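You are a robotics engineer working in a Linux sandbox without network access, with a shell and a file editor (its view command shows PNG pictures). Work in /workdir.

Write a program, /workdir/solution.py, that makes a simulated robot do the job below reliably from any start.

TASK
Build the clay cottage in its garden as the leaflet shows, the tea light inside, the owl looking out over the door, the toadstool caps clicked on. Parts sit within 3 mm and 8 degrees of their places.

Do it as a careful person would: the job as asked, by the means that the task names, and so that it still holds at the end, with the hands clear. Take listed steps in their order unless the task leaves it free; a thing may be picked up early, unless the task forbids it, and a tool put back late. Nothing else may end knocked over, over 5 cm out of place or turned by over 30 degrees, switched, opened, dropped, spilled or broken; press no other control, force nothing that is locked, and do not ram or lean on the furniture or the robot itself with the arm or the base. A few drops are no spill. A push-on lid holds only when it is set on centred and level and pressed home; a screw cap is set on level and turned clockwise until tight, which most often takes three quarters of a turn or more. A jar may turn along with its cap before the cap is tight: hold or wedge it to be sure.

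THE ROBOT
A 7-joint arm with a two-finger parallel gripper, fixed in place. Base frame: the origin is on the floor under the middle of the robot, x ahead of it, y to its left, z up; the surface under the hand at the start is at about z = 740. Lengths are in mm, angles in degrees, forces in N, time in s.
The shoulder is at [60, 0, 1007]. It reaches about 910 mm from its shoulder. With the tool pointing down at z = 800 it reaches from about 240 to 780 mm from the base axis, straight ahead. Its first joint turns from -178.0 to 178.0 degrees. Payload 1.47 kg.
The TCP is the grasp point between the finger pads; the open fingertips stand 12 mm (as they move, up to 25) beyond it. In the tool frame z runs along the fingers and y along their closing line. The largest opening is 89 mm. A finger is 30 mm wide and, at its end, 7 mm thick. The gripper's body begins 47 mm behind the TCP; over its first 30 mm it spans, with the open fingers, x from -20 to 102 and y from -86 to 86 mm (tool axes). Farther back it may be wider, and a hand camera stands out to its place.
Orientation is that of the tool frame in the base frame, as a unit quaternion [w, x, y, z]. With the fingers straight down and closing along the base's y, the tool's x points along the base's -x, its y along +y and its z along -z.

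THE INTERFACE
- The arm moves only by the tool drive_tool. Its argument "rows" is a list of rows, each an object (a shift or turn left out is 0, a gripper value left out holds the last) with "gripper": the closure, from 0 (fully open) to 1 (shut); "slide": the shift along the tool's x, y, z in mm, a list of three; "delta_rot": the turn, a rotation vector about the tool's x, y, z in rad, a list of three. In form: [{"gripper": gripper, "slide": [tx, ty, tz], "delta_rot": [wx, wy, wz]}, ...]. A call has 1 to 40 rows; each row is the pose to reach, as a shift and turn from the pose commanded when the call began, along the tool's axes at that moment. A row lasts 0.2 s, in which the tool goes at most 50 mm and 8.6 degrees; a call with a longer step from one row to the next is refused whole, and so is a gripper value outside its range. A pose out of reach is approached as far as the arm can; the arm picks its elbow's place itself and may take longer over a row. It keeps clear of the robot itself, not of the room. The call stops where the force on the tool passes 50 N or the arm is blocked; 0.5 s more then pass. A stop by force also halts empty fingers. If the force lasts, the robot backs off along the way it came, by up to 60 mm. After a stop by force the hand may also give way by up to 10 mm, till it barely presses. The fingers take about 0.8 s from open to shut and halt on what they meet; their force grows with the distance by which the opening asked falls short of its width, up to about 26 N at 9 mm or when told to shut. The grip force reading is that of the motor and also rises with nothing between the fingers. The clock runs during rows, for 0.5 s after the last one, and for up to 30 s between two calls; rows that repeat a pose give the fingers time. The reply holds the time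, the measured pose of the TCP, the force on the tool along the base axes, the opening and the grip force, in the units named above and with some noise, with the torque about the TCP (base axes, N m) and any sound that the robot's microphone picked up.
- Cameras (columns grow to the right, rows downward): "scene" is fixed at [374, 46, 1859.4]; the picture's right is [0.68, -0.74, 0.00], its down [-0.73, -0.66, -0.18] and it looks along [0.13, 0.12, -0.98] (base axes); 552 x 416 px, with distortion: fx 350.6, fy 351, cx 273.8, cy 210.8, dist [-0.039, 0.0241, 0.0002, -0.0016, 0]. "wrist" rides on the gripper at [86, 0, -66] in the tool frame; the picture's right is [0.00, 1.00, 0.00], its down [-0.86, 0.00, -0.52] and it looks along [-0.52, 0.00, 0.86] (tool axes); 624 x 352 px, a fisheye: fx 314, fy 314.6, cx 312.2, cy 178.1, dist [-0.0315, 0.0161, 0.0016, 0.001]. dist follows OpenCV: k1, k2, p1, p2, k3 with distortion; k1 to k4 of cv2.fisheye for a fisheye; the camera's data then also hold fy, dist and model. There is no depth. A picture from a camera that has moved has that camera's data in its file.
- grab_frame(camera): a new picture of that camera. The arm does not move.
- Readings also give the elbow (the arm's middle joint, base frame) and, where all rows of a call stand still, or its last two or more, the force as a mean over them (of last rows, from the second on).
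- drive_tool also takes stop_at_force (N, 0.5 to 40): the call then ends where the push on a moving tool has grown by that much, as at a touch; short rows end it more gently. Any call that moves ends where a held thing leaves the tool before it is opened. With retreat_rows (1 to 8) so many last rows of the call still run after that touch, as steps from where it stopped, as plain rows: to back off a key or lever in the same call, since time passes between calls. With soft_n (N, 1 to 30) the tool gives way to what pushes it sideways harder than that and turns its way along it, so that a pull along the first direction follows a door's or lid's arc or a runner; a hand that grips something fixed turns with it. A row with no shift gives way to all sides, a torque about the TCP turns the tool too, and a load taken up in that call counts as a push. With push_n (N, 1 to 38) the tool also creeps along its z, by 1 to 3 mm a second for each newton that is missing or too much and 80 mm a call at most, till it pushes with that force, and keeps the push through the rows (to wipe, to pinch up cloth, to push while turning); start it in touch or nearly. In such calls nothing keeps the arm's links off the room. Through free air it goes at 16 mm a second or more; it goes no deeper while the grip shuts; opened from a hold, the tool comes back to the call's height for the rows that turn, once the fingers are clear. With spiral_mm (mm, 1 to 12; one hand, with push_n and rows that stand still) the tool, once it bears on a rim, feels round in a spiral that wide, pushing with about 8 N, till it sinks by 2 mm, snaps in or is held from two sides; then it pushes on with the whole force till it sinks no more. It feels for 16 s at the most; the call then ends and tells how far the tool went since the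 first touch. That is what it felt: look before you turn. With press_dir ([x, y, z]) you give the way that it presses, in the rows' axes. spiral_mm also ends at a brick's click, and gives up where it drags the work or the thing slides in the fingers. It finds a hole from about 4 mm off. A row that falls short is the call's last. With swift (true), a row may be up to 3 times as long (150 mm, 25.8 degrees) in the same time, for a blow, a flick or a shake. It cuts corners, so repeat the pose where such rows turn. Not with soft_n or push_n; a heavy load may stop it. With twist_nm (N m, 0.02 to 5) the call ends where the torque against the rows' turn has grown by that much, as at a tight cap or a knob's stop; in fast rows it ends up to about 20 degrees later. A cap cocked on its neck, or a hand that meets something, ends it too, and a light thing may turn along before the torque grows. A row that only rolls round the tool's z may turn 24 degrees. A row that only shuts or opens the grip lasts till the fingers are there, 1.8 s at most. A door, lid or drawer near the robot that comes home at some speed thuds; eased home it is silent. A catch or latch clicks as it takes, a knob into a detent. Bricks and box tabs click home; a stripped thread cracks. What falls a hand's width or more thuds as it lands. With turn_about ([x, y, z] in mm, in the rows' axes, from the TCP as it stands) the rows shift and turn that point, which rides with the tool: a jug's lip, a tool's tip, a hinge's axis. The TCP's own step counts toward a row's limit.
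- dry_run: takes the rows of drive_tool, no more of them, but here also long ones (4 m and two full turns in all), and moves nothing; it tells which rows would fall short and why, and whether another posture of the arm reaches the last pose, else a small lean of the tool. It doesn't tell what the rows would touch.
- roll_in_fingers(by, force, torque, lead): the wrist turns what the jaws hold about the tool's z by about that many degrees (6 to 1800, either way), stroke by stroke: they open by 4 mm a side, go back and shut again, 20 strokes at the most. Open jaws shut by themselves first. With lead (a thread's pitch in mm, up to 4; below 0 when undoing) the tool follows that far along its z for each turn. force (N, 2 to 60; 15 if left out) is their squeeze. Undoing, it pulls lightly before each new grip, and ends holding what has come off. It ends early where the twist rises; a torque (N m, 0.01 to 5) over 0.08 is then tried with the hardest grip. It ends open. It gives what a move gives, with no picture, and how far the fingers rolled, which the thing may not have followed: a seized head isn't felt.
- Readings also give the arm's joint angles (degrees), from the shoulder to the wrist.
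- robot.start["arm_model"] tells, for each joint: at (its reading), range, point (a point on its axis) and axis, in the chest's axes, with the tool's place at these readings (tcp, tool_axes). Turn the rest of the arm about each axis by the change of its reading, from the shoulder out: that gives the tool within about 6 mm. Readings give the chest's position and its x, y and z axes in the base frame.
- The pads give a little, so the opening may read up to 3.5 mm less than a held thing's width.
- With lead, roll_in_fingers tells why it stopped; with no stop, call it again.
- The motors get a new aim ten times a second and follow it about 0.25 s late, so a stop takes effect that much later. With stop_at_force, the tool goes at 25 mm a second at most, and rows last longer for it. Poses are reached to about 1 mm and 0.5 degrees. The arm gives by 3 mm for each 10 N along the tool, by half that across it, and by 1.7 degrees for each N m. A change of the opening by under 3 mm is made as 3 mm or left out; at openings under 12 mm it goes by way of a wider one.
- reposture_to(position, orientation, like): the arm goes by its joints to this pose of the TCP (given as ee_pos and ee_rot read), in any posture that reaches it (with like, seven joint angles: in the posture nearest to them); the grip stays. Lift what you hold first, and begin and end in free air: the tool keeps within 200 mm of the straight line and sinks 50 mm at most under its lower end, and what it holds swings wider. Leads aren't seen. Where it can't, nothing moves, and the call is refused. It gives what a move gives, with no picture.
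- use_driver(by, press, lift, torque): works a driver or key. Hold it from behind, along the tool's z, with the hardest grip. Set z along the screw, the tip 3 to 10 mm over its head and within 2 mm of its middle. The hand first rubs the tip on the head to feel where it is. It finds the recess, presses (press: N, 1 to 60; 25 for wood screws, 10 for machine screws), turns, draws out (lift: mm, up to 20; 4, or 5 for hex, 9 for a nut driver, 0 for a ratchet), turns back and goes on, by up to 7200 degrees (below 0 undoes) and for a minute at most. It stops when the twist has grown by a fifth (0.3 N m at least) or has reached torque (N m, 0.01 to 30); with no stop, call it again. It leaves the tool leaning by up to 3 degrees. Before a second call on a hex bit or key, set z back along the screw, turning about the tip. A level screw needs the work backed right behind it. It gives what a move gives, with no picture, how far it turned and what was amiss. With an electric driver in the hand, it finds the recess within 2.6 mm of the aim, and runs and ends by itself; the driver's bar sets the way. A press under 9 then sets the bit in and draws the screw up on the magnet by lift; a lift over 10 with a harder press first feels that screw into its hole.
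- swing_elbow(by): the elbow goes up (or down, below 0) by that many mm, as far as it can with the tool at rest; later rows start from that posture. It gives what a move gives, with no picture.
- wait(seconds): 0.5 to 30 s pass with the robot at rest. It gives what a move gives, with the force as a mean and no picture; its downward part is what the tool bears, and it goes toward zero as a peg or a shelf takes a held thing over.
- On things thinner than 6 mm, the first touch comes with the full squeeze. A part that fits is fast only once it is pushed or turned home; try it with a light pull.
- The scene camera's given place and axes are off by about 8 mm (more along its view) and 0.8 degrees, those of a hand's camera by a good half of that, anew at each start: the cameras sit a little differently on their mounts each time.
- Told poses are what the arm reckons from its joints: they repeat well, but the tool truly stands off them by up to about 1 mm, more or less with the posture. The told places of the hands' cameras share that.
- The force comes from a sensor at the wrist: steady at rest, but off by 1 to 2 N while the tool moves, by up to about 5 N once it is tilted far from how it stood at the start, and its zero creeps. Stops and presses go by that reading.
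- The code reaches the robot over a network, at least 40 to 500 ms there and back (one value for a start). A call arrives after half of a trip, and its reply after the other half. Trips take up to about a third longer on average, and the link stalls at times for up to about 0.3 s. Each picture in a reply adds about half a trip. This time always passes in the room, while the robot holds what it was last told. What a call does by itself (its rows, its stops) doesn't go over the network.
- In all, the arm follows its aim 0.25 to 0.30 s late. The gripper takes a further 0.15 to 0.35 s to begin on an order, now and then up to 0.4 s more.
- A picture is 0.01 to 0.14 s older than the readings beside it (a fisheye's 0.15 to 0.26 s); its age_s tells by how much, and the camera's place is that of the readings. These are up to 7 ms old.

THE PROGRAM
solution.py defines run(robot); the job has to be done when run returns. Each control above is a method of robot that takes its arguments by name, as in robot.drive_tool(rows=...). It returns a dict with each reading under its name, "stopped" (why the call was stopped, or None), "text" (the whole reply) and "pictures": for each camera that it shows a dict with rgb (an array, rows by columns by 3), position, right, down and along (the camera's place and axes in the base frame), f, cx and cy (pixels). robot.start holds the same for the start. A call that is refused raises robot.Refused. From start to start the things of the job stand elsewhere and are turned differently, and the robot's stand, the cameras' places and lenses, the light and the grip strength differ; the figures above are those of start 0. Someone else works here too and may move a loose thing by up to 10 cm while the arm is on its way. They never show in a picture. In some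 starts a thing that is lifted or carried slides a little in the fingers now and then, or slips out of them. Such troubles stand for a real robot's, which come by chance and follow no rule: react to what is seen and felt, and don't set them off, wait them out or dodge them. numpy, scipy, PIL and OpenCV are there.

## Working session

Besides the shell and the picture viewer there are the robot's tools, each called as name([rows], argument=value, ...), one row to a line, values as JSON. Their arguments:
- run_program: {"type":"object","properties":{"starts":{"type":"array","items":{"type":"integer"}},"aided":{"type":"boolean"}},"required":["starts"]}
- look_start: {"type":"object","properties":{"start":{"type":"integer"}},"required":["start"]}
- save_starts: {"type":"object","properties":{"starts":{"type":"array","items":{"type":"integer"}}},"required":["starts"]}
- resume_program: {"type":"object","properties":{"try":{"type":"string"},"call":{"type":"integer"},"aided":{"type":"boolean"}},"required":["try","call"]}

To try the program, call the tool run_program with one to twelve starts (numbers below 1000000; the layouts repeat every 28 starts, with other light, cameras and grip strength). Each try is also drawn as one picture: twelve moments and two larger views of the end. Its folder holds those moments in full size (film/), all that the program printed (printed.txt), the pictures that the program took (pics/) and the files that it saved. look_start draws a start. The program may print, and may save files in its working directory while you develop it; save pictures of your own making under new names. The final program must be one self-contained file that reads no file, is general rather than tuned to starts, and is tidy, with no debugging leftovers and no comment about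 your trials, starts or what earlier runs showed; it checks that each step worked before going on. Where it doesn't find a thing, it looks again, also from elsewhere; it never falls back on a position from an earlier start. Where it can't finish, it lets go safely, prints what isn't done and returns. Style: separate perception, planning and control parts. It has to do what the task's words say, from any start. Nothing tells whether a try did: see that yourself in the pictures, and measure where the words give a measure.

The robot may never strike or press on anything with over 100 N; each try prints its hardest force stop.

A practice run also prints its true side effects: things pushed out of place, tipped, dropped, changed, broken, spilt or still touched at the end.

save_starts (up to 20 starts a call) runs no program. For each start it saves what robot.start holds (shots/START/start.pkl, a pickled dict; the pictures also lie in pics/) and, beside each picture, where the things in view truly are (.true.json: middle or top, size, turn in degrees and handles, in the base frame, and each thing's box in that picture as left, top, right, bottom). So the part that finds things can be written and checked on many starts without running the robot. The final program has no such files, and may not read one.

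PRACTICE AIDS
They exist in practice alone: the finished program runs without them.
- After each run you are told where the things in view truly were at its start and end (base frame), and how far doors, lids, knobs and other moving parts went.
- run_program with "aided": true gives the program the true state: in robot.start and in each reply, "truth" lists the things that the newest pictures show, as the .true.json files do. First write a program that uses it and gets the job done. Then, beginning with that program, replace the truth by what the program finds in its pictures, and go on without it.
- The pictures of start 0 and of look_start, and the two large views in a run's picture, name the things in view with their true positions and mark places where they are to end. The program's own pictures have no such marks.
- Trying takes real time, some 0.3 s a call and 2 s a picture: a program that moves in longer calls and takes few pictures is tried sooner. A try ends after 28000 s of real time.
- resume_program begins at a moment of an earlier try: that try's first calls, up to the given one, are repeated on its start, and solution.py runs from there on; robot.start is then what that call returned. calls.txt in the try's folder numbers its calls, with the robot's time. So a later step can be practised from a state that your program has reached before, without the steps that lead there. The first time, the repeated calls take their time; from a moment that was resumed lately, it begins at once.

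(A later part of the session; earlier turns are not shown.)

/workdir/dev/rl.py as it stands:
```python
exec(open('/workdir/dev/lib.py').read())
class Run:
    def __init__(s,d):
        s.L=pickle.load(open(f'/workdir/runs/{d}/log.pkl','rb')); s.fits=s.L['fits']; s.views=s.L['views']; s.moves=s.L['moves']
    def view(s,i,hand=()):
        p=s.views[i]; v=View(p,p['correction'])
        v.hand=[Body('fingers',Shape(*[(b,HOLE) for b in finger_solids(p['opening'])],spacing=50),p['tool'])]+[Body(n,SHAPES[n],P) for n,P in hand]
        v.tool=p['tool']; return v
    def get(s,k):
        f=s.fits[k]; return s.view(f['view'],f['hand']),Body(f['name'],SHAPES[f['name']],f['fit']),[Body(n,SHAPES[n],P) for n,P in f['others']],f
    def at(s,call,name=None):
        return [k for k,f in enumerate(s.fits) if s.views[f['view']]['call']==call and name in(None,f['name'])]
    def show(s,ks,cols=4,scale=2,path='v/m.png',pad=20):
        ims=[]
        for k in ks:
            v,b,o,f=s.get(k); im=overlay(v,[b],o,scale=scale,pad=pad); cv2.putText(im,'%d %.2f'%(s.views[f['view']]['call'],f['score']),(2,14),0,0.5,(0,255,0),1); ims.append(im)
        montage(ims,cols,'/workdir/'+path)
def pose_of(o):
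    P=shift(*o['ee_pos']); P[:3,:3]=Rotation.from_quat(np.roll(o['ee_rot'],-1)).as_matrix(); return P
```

```bash
cd /workdir && ls && ls dev && cat dev/j_tier.py && cat dev/restore.py && wc -l src/*.py && diff -rq src /tmp/src_ctx9b
```

```text
dev
pics
runs
shots
solution.py
src
start0
v
adhoc.py
base.py
base2.py
cal5.pkl
cam_tmp.py
col.py
ed.py
ex1.py
ex2.py
ex3.py
extra.py
final.py
hook.py
j_drop.py
j_lost.py
j_tier.py
leaf.py
lib.py
m2a.py
m2b.py
m_fing.py
m_plate.py
m_rack.py
m_small.py
m_small2.py
mk.sh
mod.py
mod2.py
mont.py
probe.py
q1.py
q10.py
q11.py
q12.py
q13.py
q14.py
q15.py
q16.py
q17.py
q18.py
q2.py
q3.py
q4.py
q5.py
q6.py
q7.py
q8.py
q9.py
restore.py
rl.py
sm.py
t2.py
t3.py
t4.py
t_door.py
t_edge.py
t_fall.py
t_fall2.py
t_find.py
t_find2.py
t_flat.py
t_mem.py
t_plan.py
t_tier.py
def job(b):
    def truth(tag):
        o=b.camera.robot.grab_frame(camera="wrist"); note(tag,[(t['name'],t['centre'],t.get('tilt'),t['yaw']) for t in o['truth'] if t['name'].startswith(NAME.split()[0])])
        if b.pilot.held:
            h=b.pilot.held.at(b.arm.pose@b.pilot.held.pose); note('   believed',h.middle,round(tilt_of(h.pose),1),b.arm.opening)
    td=Builder.touch_down; wd=Builder.withdraw
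    def touch(self,*a):
        truth('HOVER'); return td(self,*a)
    def withdraw(self,*a): wd(self,*a); truth('LEFT')
    Builder.touch_down=touch; Builder.withdraw=withdraw
    part=b.world.loose(NAME)[0]
    if TILT:
        b.pilot.rest(); b.scout.sweep()
        places=b.scout.free_places(part); T=b.world.terrain(part)
        tr=plan_transfer(part,[on_table(*places[0][:2],yaw)@part.shape.resting(TILT) for yaw in range(0,360,30)],0,T,by_edges=True) 
        if tr is None: tr=plan_transfer(part,[on_table(*places[0][:2],yaw)@raised(part.shape.resting(TILT),14) for yaw in range(0,360,30)],0,T,by_edges=True) 
        b.take(part,tr); b.pilot.travel(raised(tr.target,HOVER)@inverse(b.pilot.held.pose)); b.arm.follow([tr.tool_at(tr.target)],3.); b.arm.set_opening(70); b.unload(tr.target,None); b.withdraw(tr.grip)
    b.world.lose(part)
    b.pilot.rest(); b.scout.take_stock()
    b.ATTEMPTS=2
    b.fill([s for s in SEATS if s.name==NAME][0])
    b.stand_clear()
"""python3 dev/restore.py RUN CALL body.py : solution.py = dev build whose Builder starts from the logged state at CALL.
body.py defines job(builder)."""
exec(open('/workdir/dev/rl.py').read())
R=Run(sys.argv[1]); call=int(sys.argv[2])
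f=[f for f in R.fits if R.views[f['view']]['call']<=call and len(f['others'])>3][-1]
bodies=f['others']+[(f['name'],f['fit'])]
corr=R.views[f['view']]['correction']
plate=Body('plate',SHAPES['plate'],[P for n,P in bodies if n=='plate'][0])
tab=table_tone([R.view(i) for i in range(10)],plate)
state=dict(bodies=[(n,P.round(5).tolist()) for n,P in bodies],corr=corr.tolist(),table=tab.tolist(),last=f['name'])
src=''.join(open(f).read() for f in sorted(glob.glob('/workdir/src/*.py')))
open('/workdir/solution.py','w').write(src+'\n_S='+repr(state)+'''
class _Start(dict): pass
def run(robot):
    if "wrist" not in robot.start.get("pictures", {}):
        st = dict(robot.start); st["pictures"] = robot._r.grab_frame(camera="wrist")["pictures"]; robot.start = st
    if "ee_pos" not in robot.start or "joint angles" not in robot.start:
        st = dict(robot._r.wait(seconds=0.5)); st["pictures"] = robot.start["pictures"]; robot.start = st
    b = Builder(robot); w = b.world
    b.camera.correction, b.camera.table = np.array(_S["corr"]), np.array(_S["table"], np.float32)
    B = [new_body(n, np.array(P)) for n, P in _S["bodies"]]
    b.last = B[-1]
    for x in B:
        if x.name in ("plate", "rack", "leaflet"): w.add(x)
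    B = [x for x in B if x not in w.standing]
    for seat in SEATS:
        host = w.named(seat.host)
        for x in B:
            if host and x.name == seat.name and seat not in w.seated and np.linalg.norm((host.pose @ seat.pose - x.pose)[:3, 3]) < 5:
                w.add(x, host); w.seated[seat] = x; B.remove(x); b.done.append(seat)
    for x in B: w.add(x, w.named("rack") if x.name in EDGE_HOLDS and abs(x.pose[2, 3] - 746) < 2 else None)
    try: job(b)
    except Trouble as t: print("JOB TROUBLE", t)
    o = robot.grab_frame(camera="wrist")
'''+open(sys.argv[3]).read()+open('/workdir/dev/hook.py').read())
   166 src/a_geometry.py
   229 src/b_kit.py
   295 src/c_vision.py
   307 src/d_search.py
   363 src/e_planning.py
   707 src/f_control.py
  2067 total
Files src/a_geometry.py and /tmp/src_ctx9b/a_geometry.py differ
Files src/b_kit.py and /tmp/src_ctx9b/b_kit.py differ
Files src/d_search.py and /tmp/src_ctx9b/d_search.py differ
Files src/e_planning.py and /tmp/src_ctx9b/e_planning.py differ
Files src/f_control.py and /tmp/src_ctx9b/f_control.py differ
```

```bash
cd /workdir && cat src/a_geometry.py src/b_kit.py
```

```text
"""Builds the clay cottage night light in its garden, in the order of the leaflet."""
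import contextlib
import functools
import itertools
from dataclasses import dataclass, field

import cv2
import numpy as np
from scipy import ndimage
from scipy.spatial import ConvexHull
from scipy.spatial.transform import Rotation

# ======================================================================================
# Geometry. Poses are 4 x 4 matrices; lengths are in mm and angles in degrees.
# ======================================================================================

TABLE_Z = 740.0


def shift(x=0.0, y=0.0, z=0.0):
    pose = np.eye(4)
    pose[:3, 3] = x, y, z
    return pose


def turn(x=0.0, y=0.0, z=0.0):
    """The pose of a rotation vector."""
    pose = np.eye(4)
    pose[:3, :3] = Rotation.from_rotvec([x, y, z], degrees=True).as_matrix()
    return pose


def step(delta):
    """The pose of a shift (first three numbers) and a rotation vector (last three)."""
    return shift(*delta[:3]) @ turn(*delta[3:])


def difference(a, b):
    """The six numbers for which a @ step(...) is b."""
    relative = inverse(a) @ b
    return np.r_[relative[:3, 3], Rotation.from_matrix(relative[:3, :3]).as_rotvec(degrees=True)]


def inverse(pose):
    return np.linalg.inv(pose)


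def apply(pose, points):
    return np.asarray(points, float) @ pose[:3, :3].T + pose[:3, 3]


def on_table(x, y, yaw=0.0):
    return shift(x, y, TABLE_Z) @ turn(z=yaw)


def raised(pose, height):
    return shift(z=height) @ pose


def yaw_of(pose):
    return np.degrees(np.arctan2(pose[1, 0] - pose[0, 1], pose[0, 0] + pose[1, 1]))


def tilt_of(pose):
    return np.degrees(np.arccos(np.clip(pose[2, 2], -1, 1)))


def wrap(angle):
    return (angle + 180) % 360 - 180


def unit(vectors):
    return vectors / (np.linalg.norm(vectors, axis=-1, keepdims=True) + 1e-12)


def box(x, y, z):
    """The corners of a box; each argument is a pair of limits, or a width about zero."""
    return np.array(list(itertools.product(*[v if np.ndim(v) else (-v / 2, v / 2) for v in (x, y, z)])), float)


def lathe(profile, at=(0, 0), sides=24):
    """The points of a solid turned about z, from pairs of diameter and height."""
    angles = np.arange(sides) * 2 * np.pi / sides
    return np.array([(at[0] + d / 2 * np.cos(a), at[1] + d / 2 * np.sin(a), z) for d, z in profile for a in angles])


def slab(outline, y):
    """The points of an outline in x and z, drawn out between two values of y."""
    return np.array([(x, side, z) for x, z in outline for side in y], float)


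def oval(middle, size):
    """The points of an ellipsoid."""
    ball = lathe([(np.cos(a), np.sin(a) / 2) for a in np.radians([-80, -55, -28, 0, 28, 55, 80])], sides=14)
    return ball * size + middle


class Shape:
    """A union of coloured convex solids, each given by its corner points."""

    CREASE = np.cos(np.radians(32))

    def __init__(self, *solids, spacing=2.0):
        self.solids = solids
        planes, colours, samples = [], [], []
        for points, colour in solids:
            hull = ConvexHull(points)
            _, first = np.unique(hull.equations.round(4), axis=0, return_index=True)
            planes.append(hull.equations[first])
            colours += [colour] * len(first)
            samples += self._edge_samples(hull, spacing)
        self.first_plane = np.cumsum([0] + [len(p) for p in planes[:-1]])
        self.solid_of = np.repeat(np.arange(len(planes)), [len(p) for p in planes])
        self.planes = np.vstack(planes)
        self.colours = np.array(colours, float)
        self.points, self.tangents, self.left, self.right = np.array(samples).transpose(1, 0, 2)
        self.corners = np.vstack([points for points, _ in solids])
        self.low, self.high = self.corners.min(0), self.corners.max(0)
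        self.middle = (self.low + self.high) / 2
        self.radius = np.linalg.norm(self.corners - self.middle, axis=1).max()

    @staticmethod
    def _edge_samples(hull, spacing):
        samples = []
        normals = hull.equations[:, :3]
        for facet, corners in enumerate(hull.simplices):
            for k, other in enumerate(hull.neighbors[facet]):
                if other > facet and normals[facet] @ normals[other] < 0.9999:
                    a, b = hull.points[np.delete(corners, k)]
                    count = max(1, round(np.linalg.norm(b - a) / spacing))
                    samples += [(a + (b - a) * (i + 0.5) / count, unit(b - a), normals[facet], normals[other])
                                for i in range(count)]
        return samples

    def edges_from(self, eye):
        """Points and tangents of the creases and outlines that face an eye."""
        sight = eye - self.points
        left, right = (sight * self.left).sum(1) > 0, (sight * self.right).sum(1) > 0
        keep = (left != right) | (left & ((self.left * self.right).sum(1) < self.CREASE))
        return self.points[keep], self.tangents[keep]

    def cast(self, eye, rays):
        """For each ray from an eye, the distance to the first face that it meets and that face."""
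        bundles = np.array_split(rays, len(rays) * len(self.planes) // 50000 + 1)
        return [np.concatenate(parts) for parts in zip(*[self._cast(eye, bundle) for bundle in bundles])]

    def _cast(self, eye, rays):
        slope = rays @ self.planes[:, :3].T
        slope[slope == 0] = 1e-12
        reach = -(self.planes[:, :3] @ eye + self.planes[:, 3]) / slope
        entering = np.where(slope < 0, reach, -np.inf)
        enter = np.maximum.reduceat(entering, self.first_plane, axis=1)
        leave = np.minimum.reduceat(np.where(slope > 0, reach, np.inf), self.first_plane, axis=1)
        enter[(enter > leave) | (enter < 0)] = np.inf
        solid = enter.argmin(1)
        return enter.min(1), np.where(self.solid_of == solid[:, None], entering, -np.inf).argmax(1)

    def resting(self, tilt):
        """The pose in which the shape, tipped over about y, touches z = 0."""
        return raised(turn(y=tilt), -apply(turn(y=tilt), self.corners)[:, 2].min())

    def distance(self, points):
        """How far each point is outside the shape, at least; below zero inside."""
        outside = points @ self.planes[:, :3].T + self.planes[:, 3]
        return np.maximum.reduceat(outside, self.first_plane, axis=1).min(1)

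# ======================================================================================
# The kit. Each shape stands on z = 0; the fronts of the plate, the gables and the owl face -y.
# ======================================================================================

TABLE_COLOUR = (128, 116, 106)
GRASS, GROOVE, FIR, HOLE = (130, 173, 101), (60, 88, 46), (56, 104, 74), (20, 25, 15)
CREAM, WHITE, STONE, PAPER = (236, 228, 204), (228, 228, 224), (160, 158, 155), (225, 220, 210)
DOWEL, OAK, BEAM, AMBER = (200, 175, 130), (175, 142, 100), (85, 58, 38), (225, 175, 60)
TILE, RED, CLAY, FEATHER, BLUE = (185, 76, 63), (205, 70, 62), (200, 130, 92), (172, 110, 72), (62, 100, 175)

PLATE_TOP, GROOVE_FLOOR, RACK_FLOOR = 14.0, 4.0, 6.0
HOUSE, TRUNK = (-42.0, 24.0), (72.0, 42.0)
STEMS, FENCE_SLOTS = ((52.0, -22.0), (96.0, -14.0)), ((-58.0, -74.0), (28.0, -74.0))
GABLE_OFFSET, WALL_OFFSET, RIDGE_PEG_OFFSET, RIDGE_TOP = 42.0, 40.0, 36.0, 76.5
RACK_PITCH, RACK_DEPTH = 52.0, 8.0


def peg(at, bottom, top):
    return lathe([(6, bottom), (6, top - 1.5), (3.5, top)], at, 12), DOWEL


def arch(width, height, y):
    top = [(width / 2 * np.cos(a), height - width / 2 * (1 - np.sin(a))) for a in np.linspace(0, np.pi, 9)]
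    return slab(top + [(-width / 2, 0), (width / 2, 0)], y)


def window(diameter, height, y):
    angles = np.arange(16) * np.pi / 8
    return slab(np.c_[np.cos(angles), np.sin(angles)] * diameter / 2 + (0, height), y), BEAM


def plate_shape():
    """Grooves and hollows are drawn on as dark patches, and a lighter one stands for each stepping stone."""
    corners = [(sx * (95 + 30 * np.cos(a)), sy * (62 + 30 * np.sin(a)), z) for sx in (-1, 1) for sy in (-1, 1)
               for a in np.linspace(0, np.pi / 2, 6) for z in (0, PLATE_TOP)]
    skin = (PLATE_TOP - 1, PLATE_TOP + 0.05)
    x, y = HOUSE
    hollows = [box(101.2, 10.2, skin) + (x, y + side * GABLE_OFFSET, 0) for side in (-1, 1)]
    hollows += [box(10.2, 2 * GABLE_OFFSET, skin) + (x + side * WALL_OFFSET, y, 0) for side in (-1, 1)]
    hollows += [box(29.2, 14.2, skin) + (x, y - GABLE_OFFSET, 0), lathe([(39.4, z) for z in skin], HOUSE)]
    hollows += [box(63.4, 15.4, skin) + (*slot, 0) for slot in FENCE_SLOTS]
    stone = lathe([(1, PLATE_TOP - 1), (1, PLATE_TOP + 0.3)]) * (18, 12, 1)
    solids = [(np.array(corners), GRASS)] + [(hollow, GROOVE) for hollow in hollows]
    solids += [(apply(shift(x, y) @ turn(z=angle), stone), (185, 180, 170))
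               for x, y, angle in ((-40, -34, 0), (-26, -48, -20), (-15, -62, 0))]
    solids += [(lathe([(19.6, PLATE_TOP), (16, 30)], TRUNK), (100, 65, 50)), peg(TRUNK, 30, 80)]
    for stem in STEMS:
        solids += [(lathe([(16, PLATE_TOP), (13.2, 32)], stem), (215, 210, 195)), peg(stem, 32, 39)]
    return Shape(*solids)


def rack_shape():
    cuts = [-18, -7.25, 7.25] + [k * RACK_PITCH + side * 5.2 for k in range(1, 5) for side in (-1, 1)] + [226]
    return Shape((box(70, (-18, 226), (0, RACK_FLOOR)), OAK),
                 *[(box(70, span, (0, 14)), OAK) for span in zip(cuts[::2], cuts[1::2])])


def gable_shape(*openings):
    solids = [(slab([(-50, 0), (50, 0), (50, 72), (0, 112), (-50, 72)], (-4.5, 4.5)), CREAM)]
    for side in (-1, 1):
        solids += [(box((side * a, side * b), (0, 9.3), (12, 68)), CREAM) for a, b in ((30.8, 34.9), (45.1, 49.3))]
    return Shape(*solids, *openings)


def roof_shape():
    def layer(side, low, high, y):
        return slab([(side * 62, low), (side * 62, high), (0, low + 49.6), (0, high + 49.6)], y)

    solids = [(box(15.6, 109, (57, RIDGE_TOP)), TILE)]
    for side in (-1, 1):
        solids += [(layer(side, 8.5, 14.8, (-54.5, 54.5)), TILE),
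                   (box(7.4, 7.4, (RIDGE_TOP, 85.8)) + (0, side * RIDGE_PEG_OFFSET, 0), DOWEL)]
        solids += [(layer(side, 0, 8.5, (end * 47.8, end * 54.5)), BEAM) for end in (-1, 1)]
    return Shape(*solids)


def owl_shape():
    solids = [(lathe([(21.4, 0), (21.4, 18), (19.6, 26), (19, 30), (18, 34.7)]), FEATHER),
              (oval((0, -9.8, 17), (13.4, 3, 11.5)), (215, 205, 185))]
    for side in (-1, 1):
        solids += [(lathe([(5.8, 33.7), (4.7, 38), (1.5, 41)], (side * 7.3, 0), 10), FEATHER),
                   (oval((side * 4.5, -8.4, 30.3), (8.2, 3, 8.2)), WHITE),
                   (oval((side * 10.7, 1, 17), (3, 12.2, 16.3)), (110, 65, 40))]
    return Shape(*solids, spacing=1.5)


def fence_shape():
    picket = slab([(-4.6, 10), (4.6, 10), (4.6, 35.8), (0, 42), (-4.6, 35.8)], (-2.9, 2.9))
    return Shape((box(62, 14, (0, 10.5)), WHITE), (box(48, 4.5, (16, 23)), WHITE),
                 *[(picket + (12 * k, 0, 0), WHITE) for k in range(-2, 3)])


def turned_shape(profile, colour, *extras):
    return Shape((lathe(profile, sides=32), colour), *extras, spacing=1.5)


def bore(top):
    return lathe([(7.2, top - 1), (7.2, top + 0.05)], sides=16), HOLE


SHAPES = {
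    "plate": plate_shape(),
    "rack": rack_shape(),
    "leaflet": Shape((apply(shift(z=3) @ turn(x=-30), box(420, (0, 2), (0, 297))), PAPER), spacing=6),
    "door": Shape((arch(28, 54, (-6.5, 6.5)), BLUE), spacing=1.5),
    "side wall": Shape((box(73.6, 9, (0, 72)), CREAM), window(29, 44, (-4.6, 4.6))),
    "doorway gable": gable_shape(window(22.3, 80, (-4.6, 0)), (arch(30.6, 55.4, (-4.6, 4.6)), (100, 88, 72))),
    "window gable": gable_shape(window(30, 48, (-4.6, 0))),
    "roof": roof_shape(),
    "owl": owl_shape(),
    "fence": fence_shape(),
    "chimney": Shape((box(22, 22, (0, 26)), STONE), (box(26, 26, (26, 30)), STONE), peg((0, 0), 30, 39), spacing=1.5),
    "tea light": turned_shape([(37, 0), (37, 19)], WHITE,
                              (lathe([(4.5, 19), (8.7, 25), (6, 30.5), (1, 36)], sides=12), AMBER)),
    "chimney pot": turned_shape([(16, 0), (16, 16)], CLAY, bore(16)),
    "large tier": turned_shape([(54, 0), (54, 9), (18, 20)], FIR, bore(20)),
    "medium tier": turned_shape([(44, 0), (44, 9), (18, 20)], FIR, bore(20)),
    "small tier": turned_shape([(32, 0), (32, 10), (2, 34)], FIR),
    "cap": turned_shape([(30, 0), (30, 8.2), (27.6, 11), (23, 13.8), (16, 16), (2, 17.6)], RED),
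}

# The smallest turn about z after which a part looks the same.
ROUND = 15
SYMMETRY = {"plate": 360, "rack": 360, "leaflet": 360, "doorway gable": 360, "window gable": 360, "owl": 360,
            "door": 180, "side wall": 180, "roof": 180, "fence": 180, "chimney": 90, "tea light": ROUND,
            "chimney pot": ROUND, "large tier": ROUND, "medium tier": ROUND, "small tier": ROUND, "cap": ROUND,
            "tumbled tier": 360}

FULL_OPENING, TAKING_GAP, RELEASE_GAP, MOST_LEAN = 88.0, 7.0, 3.5, 53.0

# Fingers that shut all the way would shoot a slipping cone or dome out like a pip, so they close only a little past it.
TAPERED, SQUEEZE = ("large tier", "medium tier", "small tier", "cap"), 4.5


@dataclass
class Hold:
    """Two faces for the pads: their distance, the heights that the pads cover, the turns of the hand about the part,
    its offsets along the faces, which have a length, and its leans. These count in any of some frames on the part."""
    width: float
    lowest: float
    span: float
    headings: tuple = (0,)
    cost: float = 0.0
    offsets: tuple = (0,)
    length: float = 0.0
    leans: tuple = (0, 3, -3, 8, -8, 16, -16, 24, -24, 32, -32, 40, -40, 48, -48)
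    frames: tuple = (np.eye(4),)
    most_lean: float = MOST_LEAN


def edge_hold(width, y, z, xs=(0,)):
    """A hold from behind a slab: across a rim that reaches between two values of y, at a height and at any of xs."""
    return Hold(width, 0, y[1] - y[0], (270,), frames=[shift(x, y[0], z) @ turn(x=-90) for x in xs])


def band_hold(width):
    """A hold across a tier's band, from its side or from below."""
    frames = [shift(z=4.5) @ turn(y=-angle) for angle in range(60, 181, 4)]
    return Hold(width, -5, 10, (0, 180), 0, (0, 5, -5, 10, -10), 2, (0,), frames, 66)


HOLDS = {
    "door": [Hold(13, 34, 18)],
    "tea light": [Hold(37, 10, 9)],
    "doorway gable": [Hold(9, 87, 20, (0, 180))],
    "window gable": [Hold(9, 87, 20, (0, 180))],
    "side wall": [Hold(9, 54, 18)],
    "roof": [Hold(15.6, 60, 16, (90,)), Hold(79.4, 77.5, 8, cost=8)],
    "owl": [Hold(24, 8, 18, (90, 270)), Hold(21.4, 8, 18, (0, 180), 4)],
    "chimney": [Hold(26, 14, 16)],
    "chimney pot": [Hold(16, 3, 13)],
    "large tier": [Hold(54, 1.5, 7.5)],
    "medium tier": [Hold(44, 1.5, 7.5)],
    "small tier": [Hold(32, 1.5, 8.5)],
    "fence": [Hold(5.8, 18, 18, (0,), 0, (0, -12, 12, -21, 21), 57), Hold(57.2, 16, 18, (90,), 1, (0, -9, 9), 5),
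              Hold(57.2, 27, 9, (90,), 2, (0, -6, 6, -12, 12), 5), Hold(55.7, 26, 10, (70, 110), 8)],
    "cap": [Hold(30, 1.5, 6.5)],
}

# For parts that have fallen over. A gable is too wide for the fingers, but each pair of its rails is not.
RAILS = edge_hold(18.5, (5.3, 9.3), 58, (-40, 40))
EDGE_HOLDS = {"door": edge_hold(28, (-5, 6.5), 41), "side wall": edge_hold(73.6, (-3, 4.5), 54),
              "doorway gable": RAILS, "window gable": RAILS,
              "large tier": band_hold(54), "medium tier": band_hold(44), "small tier": band_hold(32)}

# The tilts at which a tier may rest after a tumble, on its cone or its top, and from which it still falls flat.
RESTS = {"large tier": (180,), "medium tier": (139.8, 180), "small tier": (122,)}
TIPPING = {"large tier": 68, "medium tier": 62, "small tier": 48}


@dataclass(eq=False)
class Seat:
    """A part's place in the frame of what it sits on.

    The part first meets its guides at depth above that place; well beside it, it lands at the height of ledge.
    One that clicks on stands there until it is pressed; one that swivels isn't kept from turning there.
    """
    name: str
    host: str
    depth: float
    ledge: float
    pose: np.ndarray
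    clicks: bool = False
    swivels: bool = False


# In the leaflet's order.
SEATS = [
    Seat("tea light", "plate", 10, 10, shift(*HOUSE, GROOVE_FLOOR)),
    Seat("door", "plate", 10, 10, shift(*HOUSE, GROOVE_FLOOR) @ shift(y=-GABLE_OFFSET)),
    Seat("doorway gable", "plate", 54, 10, shift(*HOUSE, GROOVE_FLOOR) @ shift(y=-GABLE_OFFSET)),
    Seat("window gable", "plate", 10, 10, shift(*HOUSE, GROOVE_FLOOR) @ shift(y=GABLE_OFFSET) @ turn(z=180)),
    *[Seat("side wall", "plate", 84, 68, shift(*HOUSE, GROOVE_FLOOR) @ shift(side * WALL_OFFSET) @ turn(z=90))
      for side in (-1, 1)],
    Seat("roof", "plate", 10, 8.5, shift(*HOUSE, 58.4)),
    Seat("owl", "roof", 9.5, 9.5, shift(0, -RIDGE_PEG_OFFSET, RIDGE_TOP), swivels=True),
    Seat("chimney", "roof", 9.5, 9.5, shift(0, RIDGE_PEG_OFFSET, RIDGE_TOP)),
    Seat("chimney pot", "chimney", 9, 9, shift(z=30)),
    Seat("large tier", "plate", 50, 50, shift(*TRUNK, 30)),
    Seat("medium tier", "plate", 30, 30, shift(*TRUNK, 50)),
    Seat("small tier", "plate", 10, 10, shift(*TRUNK, 70)),
    *[Seat("cap", "plate", 5.3, 5.3, shift(*stem, 33.7), clicks=True) for stem in STEMS],
    *[Seat("fence", "plate", 10, 10, shift(*slot, GROOVE_FLOOR)) for slot in FENCE_SLOTS],
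]
RACKED = [("door", 0), ("side wall", 1), ("side wall", 2), ("doorway gable", 3), ("window gable", 4)]

# In the order in which they are looked for: what is easy to tell comes first.
PARTS = ["roof", "large tier", "medium tier", "small tier", "tea light", "fence", "cap", "owl", "chimney pot",
         "chimney", "door", "doorway gable", "window gable", "side wall"]
```

```bash
cd /workdir && cat src/e_planning.py
```

```text
# ======================================================================================
# Planning: the arm's reach, room for the hand, grips and routes.
# ======================================================================================

SHOULDER = np.array([60.0, 0.0, 1007.0])
UPPER_ARM, FOREARM, WRIST_LENGTH, WRIST_OFFSET = 297.7, 351.2, 246.8, 76.0
LEAST_STRETCH, FULL_STRETCH, COLUMN_RADIUS = 160.0, 642.0, 100.0
TOOL_DOWN = turn(y=180)
HOVER, OVERTRAVEL, CRUISING_HEIGHT, TURN_PER_ROW, STAGING_COST = 18.0, 6.0, 130.0, 7.5, 5.0
PRESS_DEPTH, PRESS_SLANT = 40.0, 0.2


class Posture:
    """How the arm stands for each of some tool poses, with its elbow up."""

    def __init__(self, poses):
        tcp, sideways, axis = poses[:, :3, 3] - SHOULDER, poses[:, :3, 0], poses[:, :3, 2]
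        outward = unit(tcp - (tcp * axis).sum(1, keepdims=True) * axis)
        wrist = tcp - WRIST_LENGTH * axis - WRIST_OFFSET * outward
        stretch = np.linalg.norm(wrist, axis=1, keepdims=True)
        along = (UPPER_ARM ** 2 + stretch ** 2 - FOREARM ** 2) / (2 * stretch)
        upward = unit((0, 0, 1) - wrist * wrist[:, 2:] / stretch ** 2)
        elbow = wrist * along / stretch + upward * np.sqrt(np.maximum(UPPER_ARM ** 2 - along ** 2, 0))
        self.links = SHOULDER + np.stack([elbow + share * (wrist - elbow) for share in np.linspace(0, 1, 6)], 1)
        self.twist = np.degrees(np.arctan2((np.cross(outward, sideways) * axis).sum(1), (outward * sideways).sum(1)))
        self.stretch = stretch[:, 0]
        self.reserve = np.minimum(FULL_STRETCH - self.stretch, np.hypot(*wrist[:, :2].T) - LEAST_STRETCH)


def fingertip(opening):
    """How far the fingertips stand beyond the TCP."""
    return np.sqrt(55 ** 2 - (opening / 2 - 9) ** 2) - 29.9


def finger_solids(opening):
    """Each finger is a pad, a rib and two links, given here outwards from the pad's face and back from its tip."""
    knuckle = 54 - 0.14 * opening
    linkage = [(0, 39), (13.5, 39), (28, 53), (knuckle, 60), (knuckle, 73), (knuckle - 10, 95), (0, 95)]
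    solids = [box(32, (0, 7.5), (0, 45)), box(20, (0, 13.5), (10, 45)), box(34, (0, 15), (38, 80)),
              slab(linkage, (-10, 10))[:, (1, 0, 2)]]
    return [(solid + (0, opening / 2, -fingertip(opening))) * (1, side, -1) for solid in solids for side in (-1, 1)]


def surface(corners, spacing):
    """Points all over a convex solid."""
    points = [corners]
    for triangle in corners[ConvexHull(corners).simplices]:
        count = int(2 * np.linalg.norm(np.ptp(triangle, axis=0)) / spacing) + 1
        shares = np.array([(i, j, count - i - j) for i in range(count + 1) for j in range(count + 1 - i)])
        points.append(shares @ triangle / count)
    points = np.vstack(points)
    outermost = points[np.argsort(-np.linalg.norm(points - corners.mean(0), axis=1))]
    return outermost[np.unique(np.floor(outermost / spacing), axis=0, return_index=True)[1]]


@functools.lru_cache
def housing_points():
    """The gripper's body, its camera, its connector, its flange and the wrist."""
    solids = [np.vstack([box(42, 90, (-47, -46)), box(44, 100, (-60, -55)), box(60, 100, (-110, -100))]),
              box((20, 114), 76, (-100, -44)), box((-56, 0), 39, (-138, -80)),
              lathe([(78, -165), (78, -105)]), lathe([(102, -290), (102, -160)])]
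    return np.vstack([surface(solid, 10) for solid in solids])


@functools.lru_cache
def hand_points(opening):
    """Points all over the hand, in the tool frame."""
    return np.vstack([surface(solid, 6) for solid in finger_solids(opening)] + [housing_points()])


class Terrain:
    """The heights of the bodies on the table. What clears it also clears it from any higher place."""

    MARGINS = (1, 3, 6, 12)
    LINK_RADIUS = 64

    def __init__(self, bodies):
        patches = [body.relief for body in bodies] or [(np.zeros(2, int), np.zeros((1, 1), np.float32))]
        self.origin = np.min([corner for corner, _ in patches], 0) - self.LINK_RADIUS
        far = np.max([corner + heights.shape for corner, heights in patches], 0) + self.LINK_RADIUS
        ground = np.zeros(far - self.origin, np.float32)
        for corner, heights in patches:
            x, y = corner - self.origin
            area = ground[x:x + heights.shape[0], y:y + heights.shape[1]]
            np.maximum(area, heights, out=area)
        self.layers = np.stack([self._widen(ground, margin, cv2.MORPH_ELLIPSE) for margin in self.MARGINS], -1)
        self.link_layer = self._widen(ground, self.LINK_RADIUS, cv2.MORPH_RECT)

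    @staticmethod
    def _widen(ground, margin, outline):
        cells = 2 * int(np.ceil(margin / CELL)) + 1
        widened = cv2.dilate(ground, cv2.getStructuringElement(outline, (cells, cells)))
        return widened + margin * (widened > TABLE_Z + PLATE_TOP + 1)

    def _cells(self, points):
        cells = np.rint(points[..., :2] / CELL).astype(int) - self.origin
        return tuple(np.clip(cells[..., i], 0, self.link_layer.shape[i] - 1) for i in (0, 1))

    def room(self, poses, points):
        """For each pose, the widest margin by which points that ride with it clear the bodies; 0 if by none."""
        result = []
        for pose in poses:
            world = apply(pose, points)
            clear = (world[:, 2:] >= self.layers[self._cells(world)]).all(0)
            free = world[:, 2].min() > TABLE_Z + 0.5 and np.hypot(*(world - SHOULDER)[:, :2].T).min() > COLUMN_RADIUS
            result.append(max(np.array(self.MARGINS) * clear) * free)
        return np.array(result)

    def admits(self, posture, slack=0):
        """For each pose of a posture, whether the arm reaches it with its forearm clear."""
        floor = np.maximum(self.link_layer[self._cells(posture.links)], TABLE_Z + self.LINK_RADIUS)
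        return (posture.reserve > -slack) & (posture.links[..., 2] >= floor).all(1)


def pose_costs(poses, lift, terrain, points, most_lean=MOST_LEAN):
    """How awkward it is to bring the hand straight down by lift to each pose; infinite where it can't be done."""
    poses = np.asarray(poses)
    below, above = Posture(poses), Posture(raised(poses, lift))
    steep = poses[:, 2, 2] < -np.cos(np.radians(most_lean))
    able = np.flatnonzero(steep & terrain.admits(below) & (above.reserve > 0))
    room, twist = terrain.room(poses[able], points), np.abs(below.twist[able])
    costs = np.full(len(poses), np.inf)
    costs[able] = (np.where(room > 0, 12 / np.maximum(room, 1) - 1, np.inf)
                   + np.maximum(20 - above.reserve[able], 0) / 8 + np.maximum(twist - 155, 0) / 8 + twist / 400)
    return costs


@dataclass
class Grip:
    """A way to hold a part: the tool's pose in the part's frame, the width there, and what speaks against it."""
    tool: np.ndarray
    width: float
    depth: float
    most_lean: float
    cost: float

    def opening(self, gap):
        return min(self.width + 2 * gap, FULL_OPENING)


@functools.lru_cache
def grips_of(name, by_edges):
    """The fingers come from above, or lean about their closing line with a corner of the pad leading."""
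    grips, shape = [], SHAPES[name]
    for hold in HOLDS[name] + ([EDGE_HOLDS[name]] if by_edges else []):
        for frame, heading, offset, lean in itertools.product(hold.frames, hold.headings, hold.offsets, hold.leans):
            sine, cosine = abs(np.sin(np.radians(lean))), np.cos(np.radians(lean))
            from_side = min(16, hold.span / 4 / max(sine, 1e-6))
            from_tip = (hold.span / 2 - from_side * sine) / cosine
            aside = np.sign(lean) * (16 - from_side)
            tool = (frame @ turn(z=heading) @ shift(offset, 0, hold.lowest + hold.span / 2) @ turn(y=lean) @ TOOL_DOWN
                    @ shift(x=aside, z=from_tip - fingertip(hold.width)))
            on_pads = abs(offset - aside) < hold.length / 2 + 10 or not offset
            if on_pads and shape.distance(apply(tool, hand_points(hold.width + 4))).min() > 0:
                cost = hold.cost + abs(lean) / 8 + abs(offset) / 8
                grips.append(Grip(tool, hold.width, shape.high[2] - frame[2, 3] - hold.lowest, hold.most_lean, cost))
    return sorted(grips, key=lambda grip: grip.cost)


@dataclass
class Transfer:
    """A grip, the part's poses where it is taken, set down and at rest, and how far the closing pads tip it over."""
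    grip: Grip
    source: np.ndarray
    target: np.ndarray
    rest: np.ndarray
    tip: float
    opening: float
    cost: float

    def tool_at(self, pose):
        return pose @ turn(x=self.tip) @ self.grip.tool


def alike(name, pose):
    """The poses in which a part looks as it does in this one; a tier on its side keeps its y axis level."""
    on_side = name in RESTS and abs(pose[2, 2]) < 0.95
    return [pose @ turn(z=angle) for angle in range(0, 360, 360 if on_side else SYMMETRY[name])]


def plan_transfer(part, targets, depth, terrain, tips=(0,), by_edges=False):
    """The least awkward way to bring a part down by depth into one of the target poses, or None."""
    sources = alike(part.name, part.pose)
    targets = [pose for target in targets for pose in alike(part.name, target)]
    best = None
    for tip, grip in itertools.product(tips, grips_of(part.name, by_edges)):
        cost = grip.cost + abs(tip)
        if best and cost >= best.cost:
            continue
        aslant = abs(np.sin(np.radians(tip))) * part.shape.high[2] + abs((part.pose @ grip.tool)[2, 1]) * grip.depth
        opening = grip.opening(TAKING_GAP + aslant)
        taking = pose_costs([pose @ turn(x=tip) @ grip.tool for pose in sources], grip.depth, terrain,
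                            hand_points(opening), grip.most_lean)
        if np.isfinite(taking.min()):
            setting = pose_costs([pose @ grip.tool for pose in targets], depth + HOVER, terrain,
                                 hand_points(grip.opening(RELEASE_GAP)), grip.most_lean)
            cost += taking.min() + setting.min()
            if cost < (best.cost if best else np.inf):
                target = targets[setting.argmin()]
                best = Transfer(grip, sources[taking.argmin()], target, target, tip, opening, cost)
    return best


def plan_staging(part, places, target, depth, terrain, tips):
    """The first half of a transfer by way of a free place on the table, with the cost of both halves; or None."""
    for x, y, _ in places:
        poses = [on_table(x, y, yaw) for yaw in range(0, SYMMETRY[part.name], 30)]
        first = plan_transfer(part, poses, 0, terrain, tips, part.toppled)
        second = first and plan_transfer(part.at(first.target), [target], depth, terrain)
        if second:
            first.cost += second.cost + STAGING_COST
            return first
    return None


def plan_laying(part, places, target, depth, terrain):
    """The first of three transfers, which lays a toppled slab flat with its top towards the shoulder; or None."""
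    for place in places:
        flat = (on_table(*place[:2], azimuth_of(place) - 90) @ turn(x=90)
                @ shift(0, -part.shape.low[1], -part.shape.middle[2]))
        first = plan_transfer(part, [flat], 0, terrain, by_edges=True)
        rest = first and plan_staging(part.at(first.target), places, target, depth, terrain, (0,))
        if rest:
            first.cost += rest.cost + STAGING_COST
            return first
    return None


def plan_righting(part, places, terrain):
    """The next transfer for a tumbled tier, or None.

    It is let go on its rim, or just above, so that it falls flat; if the hand can't turn it that far, it is laid
    down where a new grip may.
    """
    def plan(pose):
        targets = [on_table(x, y, yaw) @ pose for x, y, _ in places for yaw in range(0, 360, 30)]
        return plan_transfer(part, targets, 0, terrain, by_edges=True) if targets else None

    rim = shift(part.shape.high[0])
    for gap, share in itertools.product((0, 8, 16, 24), (0.6, 0.8, 1)):
        tipped = raised(rim @ turn(y=share * TIPPING[part.name]) @ inverse(rim), gap)
        transfer = plan(tipped)
        if transfer:
            transfer.rest = transfer.target @ inverse(tipped)
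            transfer.target = raised(transfer.target, OVERTRAVEL * bool(gap))
            return transfer
    return next(filter(None, (plan(part.shape.resting(tilt)) for tilt in RESTS[part.name])), None)


def plan_press(part, terrain):
    """The tool's pose with its shut fingertips on top of a part, or None."""
    top = part.pose @ shift(z=part.shape.high[2])
    options = list(itertools.product(range(0, 360, 15), (0, 8, -8, 16, -16)))
    poses = [top @ turn(z=heading) @ turn(y=lean) @ TOOL_DOWN @ shift(z=-fingertip(0)) for heading, lean in options]
    costs = pose_costs(poses, HOVER, terrain, hand_points(0)) + [abs(lean) / 2 for _, lean in options]
    return poses[costs.argmin()] if np.isfinite(costs.min()) else None


def press_stroke(tool):
    """The rows of a press. They slant towards the shoulder, since the arm gives outwards under an upward push."""
    way = PRESS_SLANT * unit((SHOULDER - tool[:3, 3]) * (1, 1, 0)) - (0, 0, 1)
    return [shift(*way * depth) @ tool for depth in np.linspace(-4, PRESS_DEPTH, 36)]


def azimuth_of(point):
    return np.degrees(np.arctan2(*(point - SHOULDER)[1::-1]))


def from_polar(azimuth, radius, z, lean_x, lean_y, twist):
    """A tool pose from its place about the shoulder, its lean there, and its twist."""
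    return (shift(*SHOULDER[:2]) @ turn(z=azimuth) @ shift(radius, 0, z) @ turn(lean_x, lean_y) @ turn(x=180)
            @ turn(z=twist))


def to_polar(pose, wrist_angle):
    """The numbers for from_polar; the twist is counted on the same side of the wrist's stop as wrist_angle."""
    azimuth = azimuth_of(pose[:3, 3])
    local = turn(z=-azimuth) @ shift(*-SHOULDER[:2]) @ pose
    lean = unit(np.cross((0, 0, -1), local[:3, 2])) * (180 - tilt_of(local))
    twist = yaw_of(turn(x=180) @ turn(*-lean) @ local)
    return np.array([azimuth, local[0, 3], local[2, 3], *lean[:2], wrist_angle + wrap(twist - wrist_angle)])


def within_reach(pose):
    """The pose, drawn in towards the shoulder if the arm is too short for it."""
    inward = unit((SHOULDER - pose[:3, 3]) * (1, 1, 0))
    for _ in range(6):
        pose = shift(*inward * max(Posture(pose[None]).stretch[0] - FULL_STRETCH, 0)) @ pose
    return pose


def rise(pose, top):
    """The way straight up from a pose, as far as the arm's length allows."""
    heights = np.linspace(0, top - pose[2, 3], int((top - pose[2, 3]) / 15) + 2)[1:]
    return [pose] + [within_reach(raised(pose, height)) for height in heights]


def plan_route(start, wrist_angle, goal, terrain, points):
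    """Three legs, up, round the shoulder and down, on which points that ride with the tool stay clear; or None."""
    hanging = max(pose[2, 3] - apply(pose, points)[:, 2].min() for pose in (start, goal))
    distance = np.linalg.norm(goal[:2, 3] - start[:2, 3])
    lowest = max(start[2, 3], goal[2, 3], TABLE_Z + hanging + min(distance, CRUISING_HEIGHT))
    for extra, detour in itertools.product((0, 25, 60, 110, 170, 250), (0, 100, 200)):
        up, down = rise(start, lowest + extra), rise(goal, lowest + extra)[::-1]
        first, last = to_polar(up[-1], wrist_angle), to_polar(down[0], Posture(goal[None]).twist[0])
        shares = np.linspace(0, 1, int(max(np.abs(last - first) * (1, 0.1, 0.1, 0.5, 0.5, 0.25)) + detour / 5) + 2)
        across = np.array([within_reach(from_polar(*first + share * (last - first) - (0, bulge, 0, 0, 0, 0)))
                           for share, bulge in zip(shares, detour * np.sin(np.pi * shares))])
        if terrain.admits(Posture(across), slack=1).all() and terrain.room(across, points).min() >= 12:
            return [up, list(across), down]
    return None


def plan_look(point, distance, like, mount, terrain, points):
    """A tool pose from which the camera sees a point, near to a distance and to the orientation of like; or None."""
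    azimuth, options = azimuth_of(point), []
    for yaw, lean, farther, aside in itertools.product(range(-180, 180, 30), (0, 12, 24, 36, -15), (0, 30, 70, 130),
                                                       (4, 14, -4)):
        pose = turn(z=azimuth) @ turn(y=-lean) @ turn(z=yaw - azimuth) @ like
        pose[:3, 3] += point - apply(pose @ mount @ turn(x=aside), (0, 0, distance + farther))
        if (pose @ mount)[2, 2] < -0.45:
            options.append((abs(yaw) / 15 + abs(lean) / 6 + farther / 30 + abs(aside - 4) / 12, pose))
    poses = np.array([pose for _, pose in sorted(options, key=lambda option: option[0])])
    posture = Posture(poses)
    for pose in poses[terrain.admits(posture) & (np.abs(posture.twist) < 177)]:
        if terrain.room([pose], points)[0] >= 6:
            return pose
    return None


class Hunt:
    """Where a seat may truly lie beside the place where it was seen. Each miss rules some offsets out."""

    PITCH, PLAY, SPREAD = 0.2, 0.55, 0.9

    def __init__(self, shape):
        self.swing = np.radians(shape.high[0])
        self.offsets = np.mgrid[-14:15, -14:15, -3:4].transpose(1, 2, 3, 0) * (self.PITCH, self.PITCH, 0.25)
        self.belief = (1 + ((self.offsets / (self.SPREAD, self.SPREAD, 0.6)) ** 2).sum(-1)) ** -3

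    def likeliest(self):
        chance = ndimage.gaussian_filter(self.belief, (1.6, 1.6, 0.2 / self.swing / 0.25), mode="constant")
        x, y, yaw = self.offsets[np.unravel_index(chance.argmax(), chance.shape)]
        return shift(x, y) @ turn(z=yaw)

    def missed(self, asked, reached):
        """The arm lands a little off the offset asked for, so that one is only made less likely."""
        for offset, share in ((asked, 0.5), (reached, 0.1)):
            x, y, yaw = np.abs(self.offsets - (*offset[:2, 3], yaw_of(offset))).transpose(3, 0, 1, 2)
            self.belief[(x < self.PLAY) & (y + yaw * self.swing < self.PLAY)] *= share


def timed(path, speed):
    """One pose for each row along a path, with a gentle start and end; speed is in mm a row."""
    steps = [difference(a, b) for a, b in zip(path, path[1:])]
    rows = [max(np.linalg.norm(s[:3]) / speed, np.linalg.norm(s[3:]) / TURN_PER_ROW, 1e-6) for s in steps]
    marks, ramp = np.r_[0, np.cumsum(rows)], 3
    count = int(np.ceil(marks[-1])) + min(ramp, int(3 * marks[-1]))
    pace = np.minimum(np.minimum(np.arange(1, count + 1), np.arange(count, 0, -1)), ramp)
    places = np.interp(np.cumsum(pace) / pace.sum() * marks[-1], marks, np.arange(len(path)))
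    indices = np.minimum(places.astype(int), len(steps) - 1)
    return [path[k] @ step(steps[k] * (place - k)) for k, place in zip(indices, places)]
```

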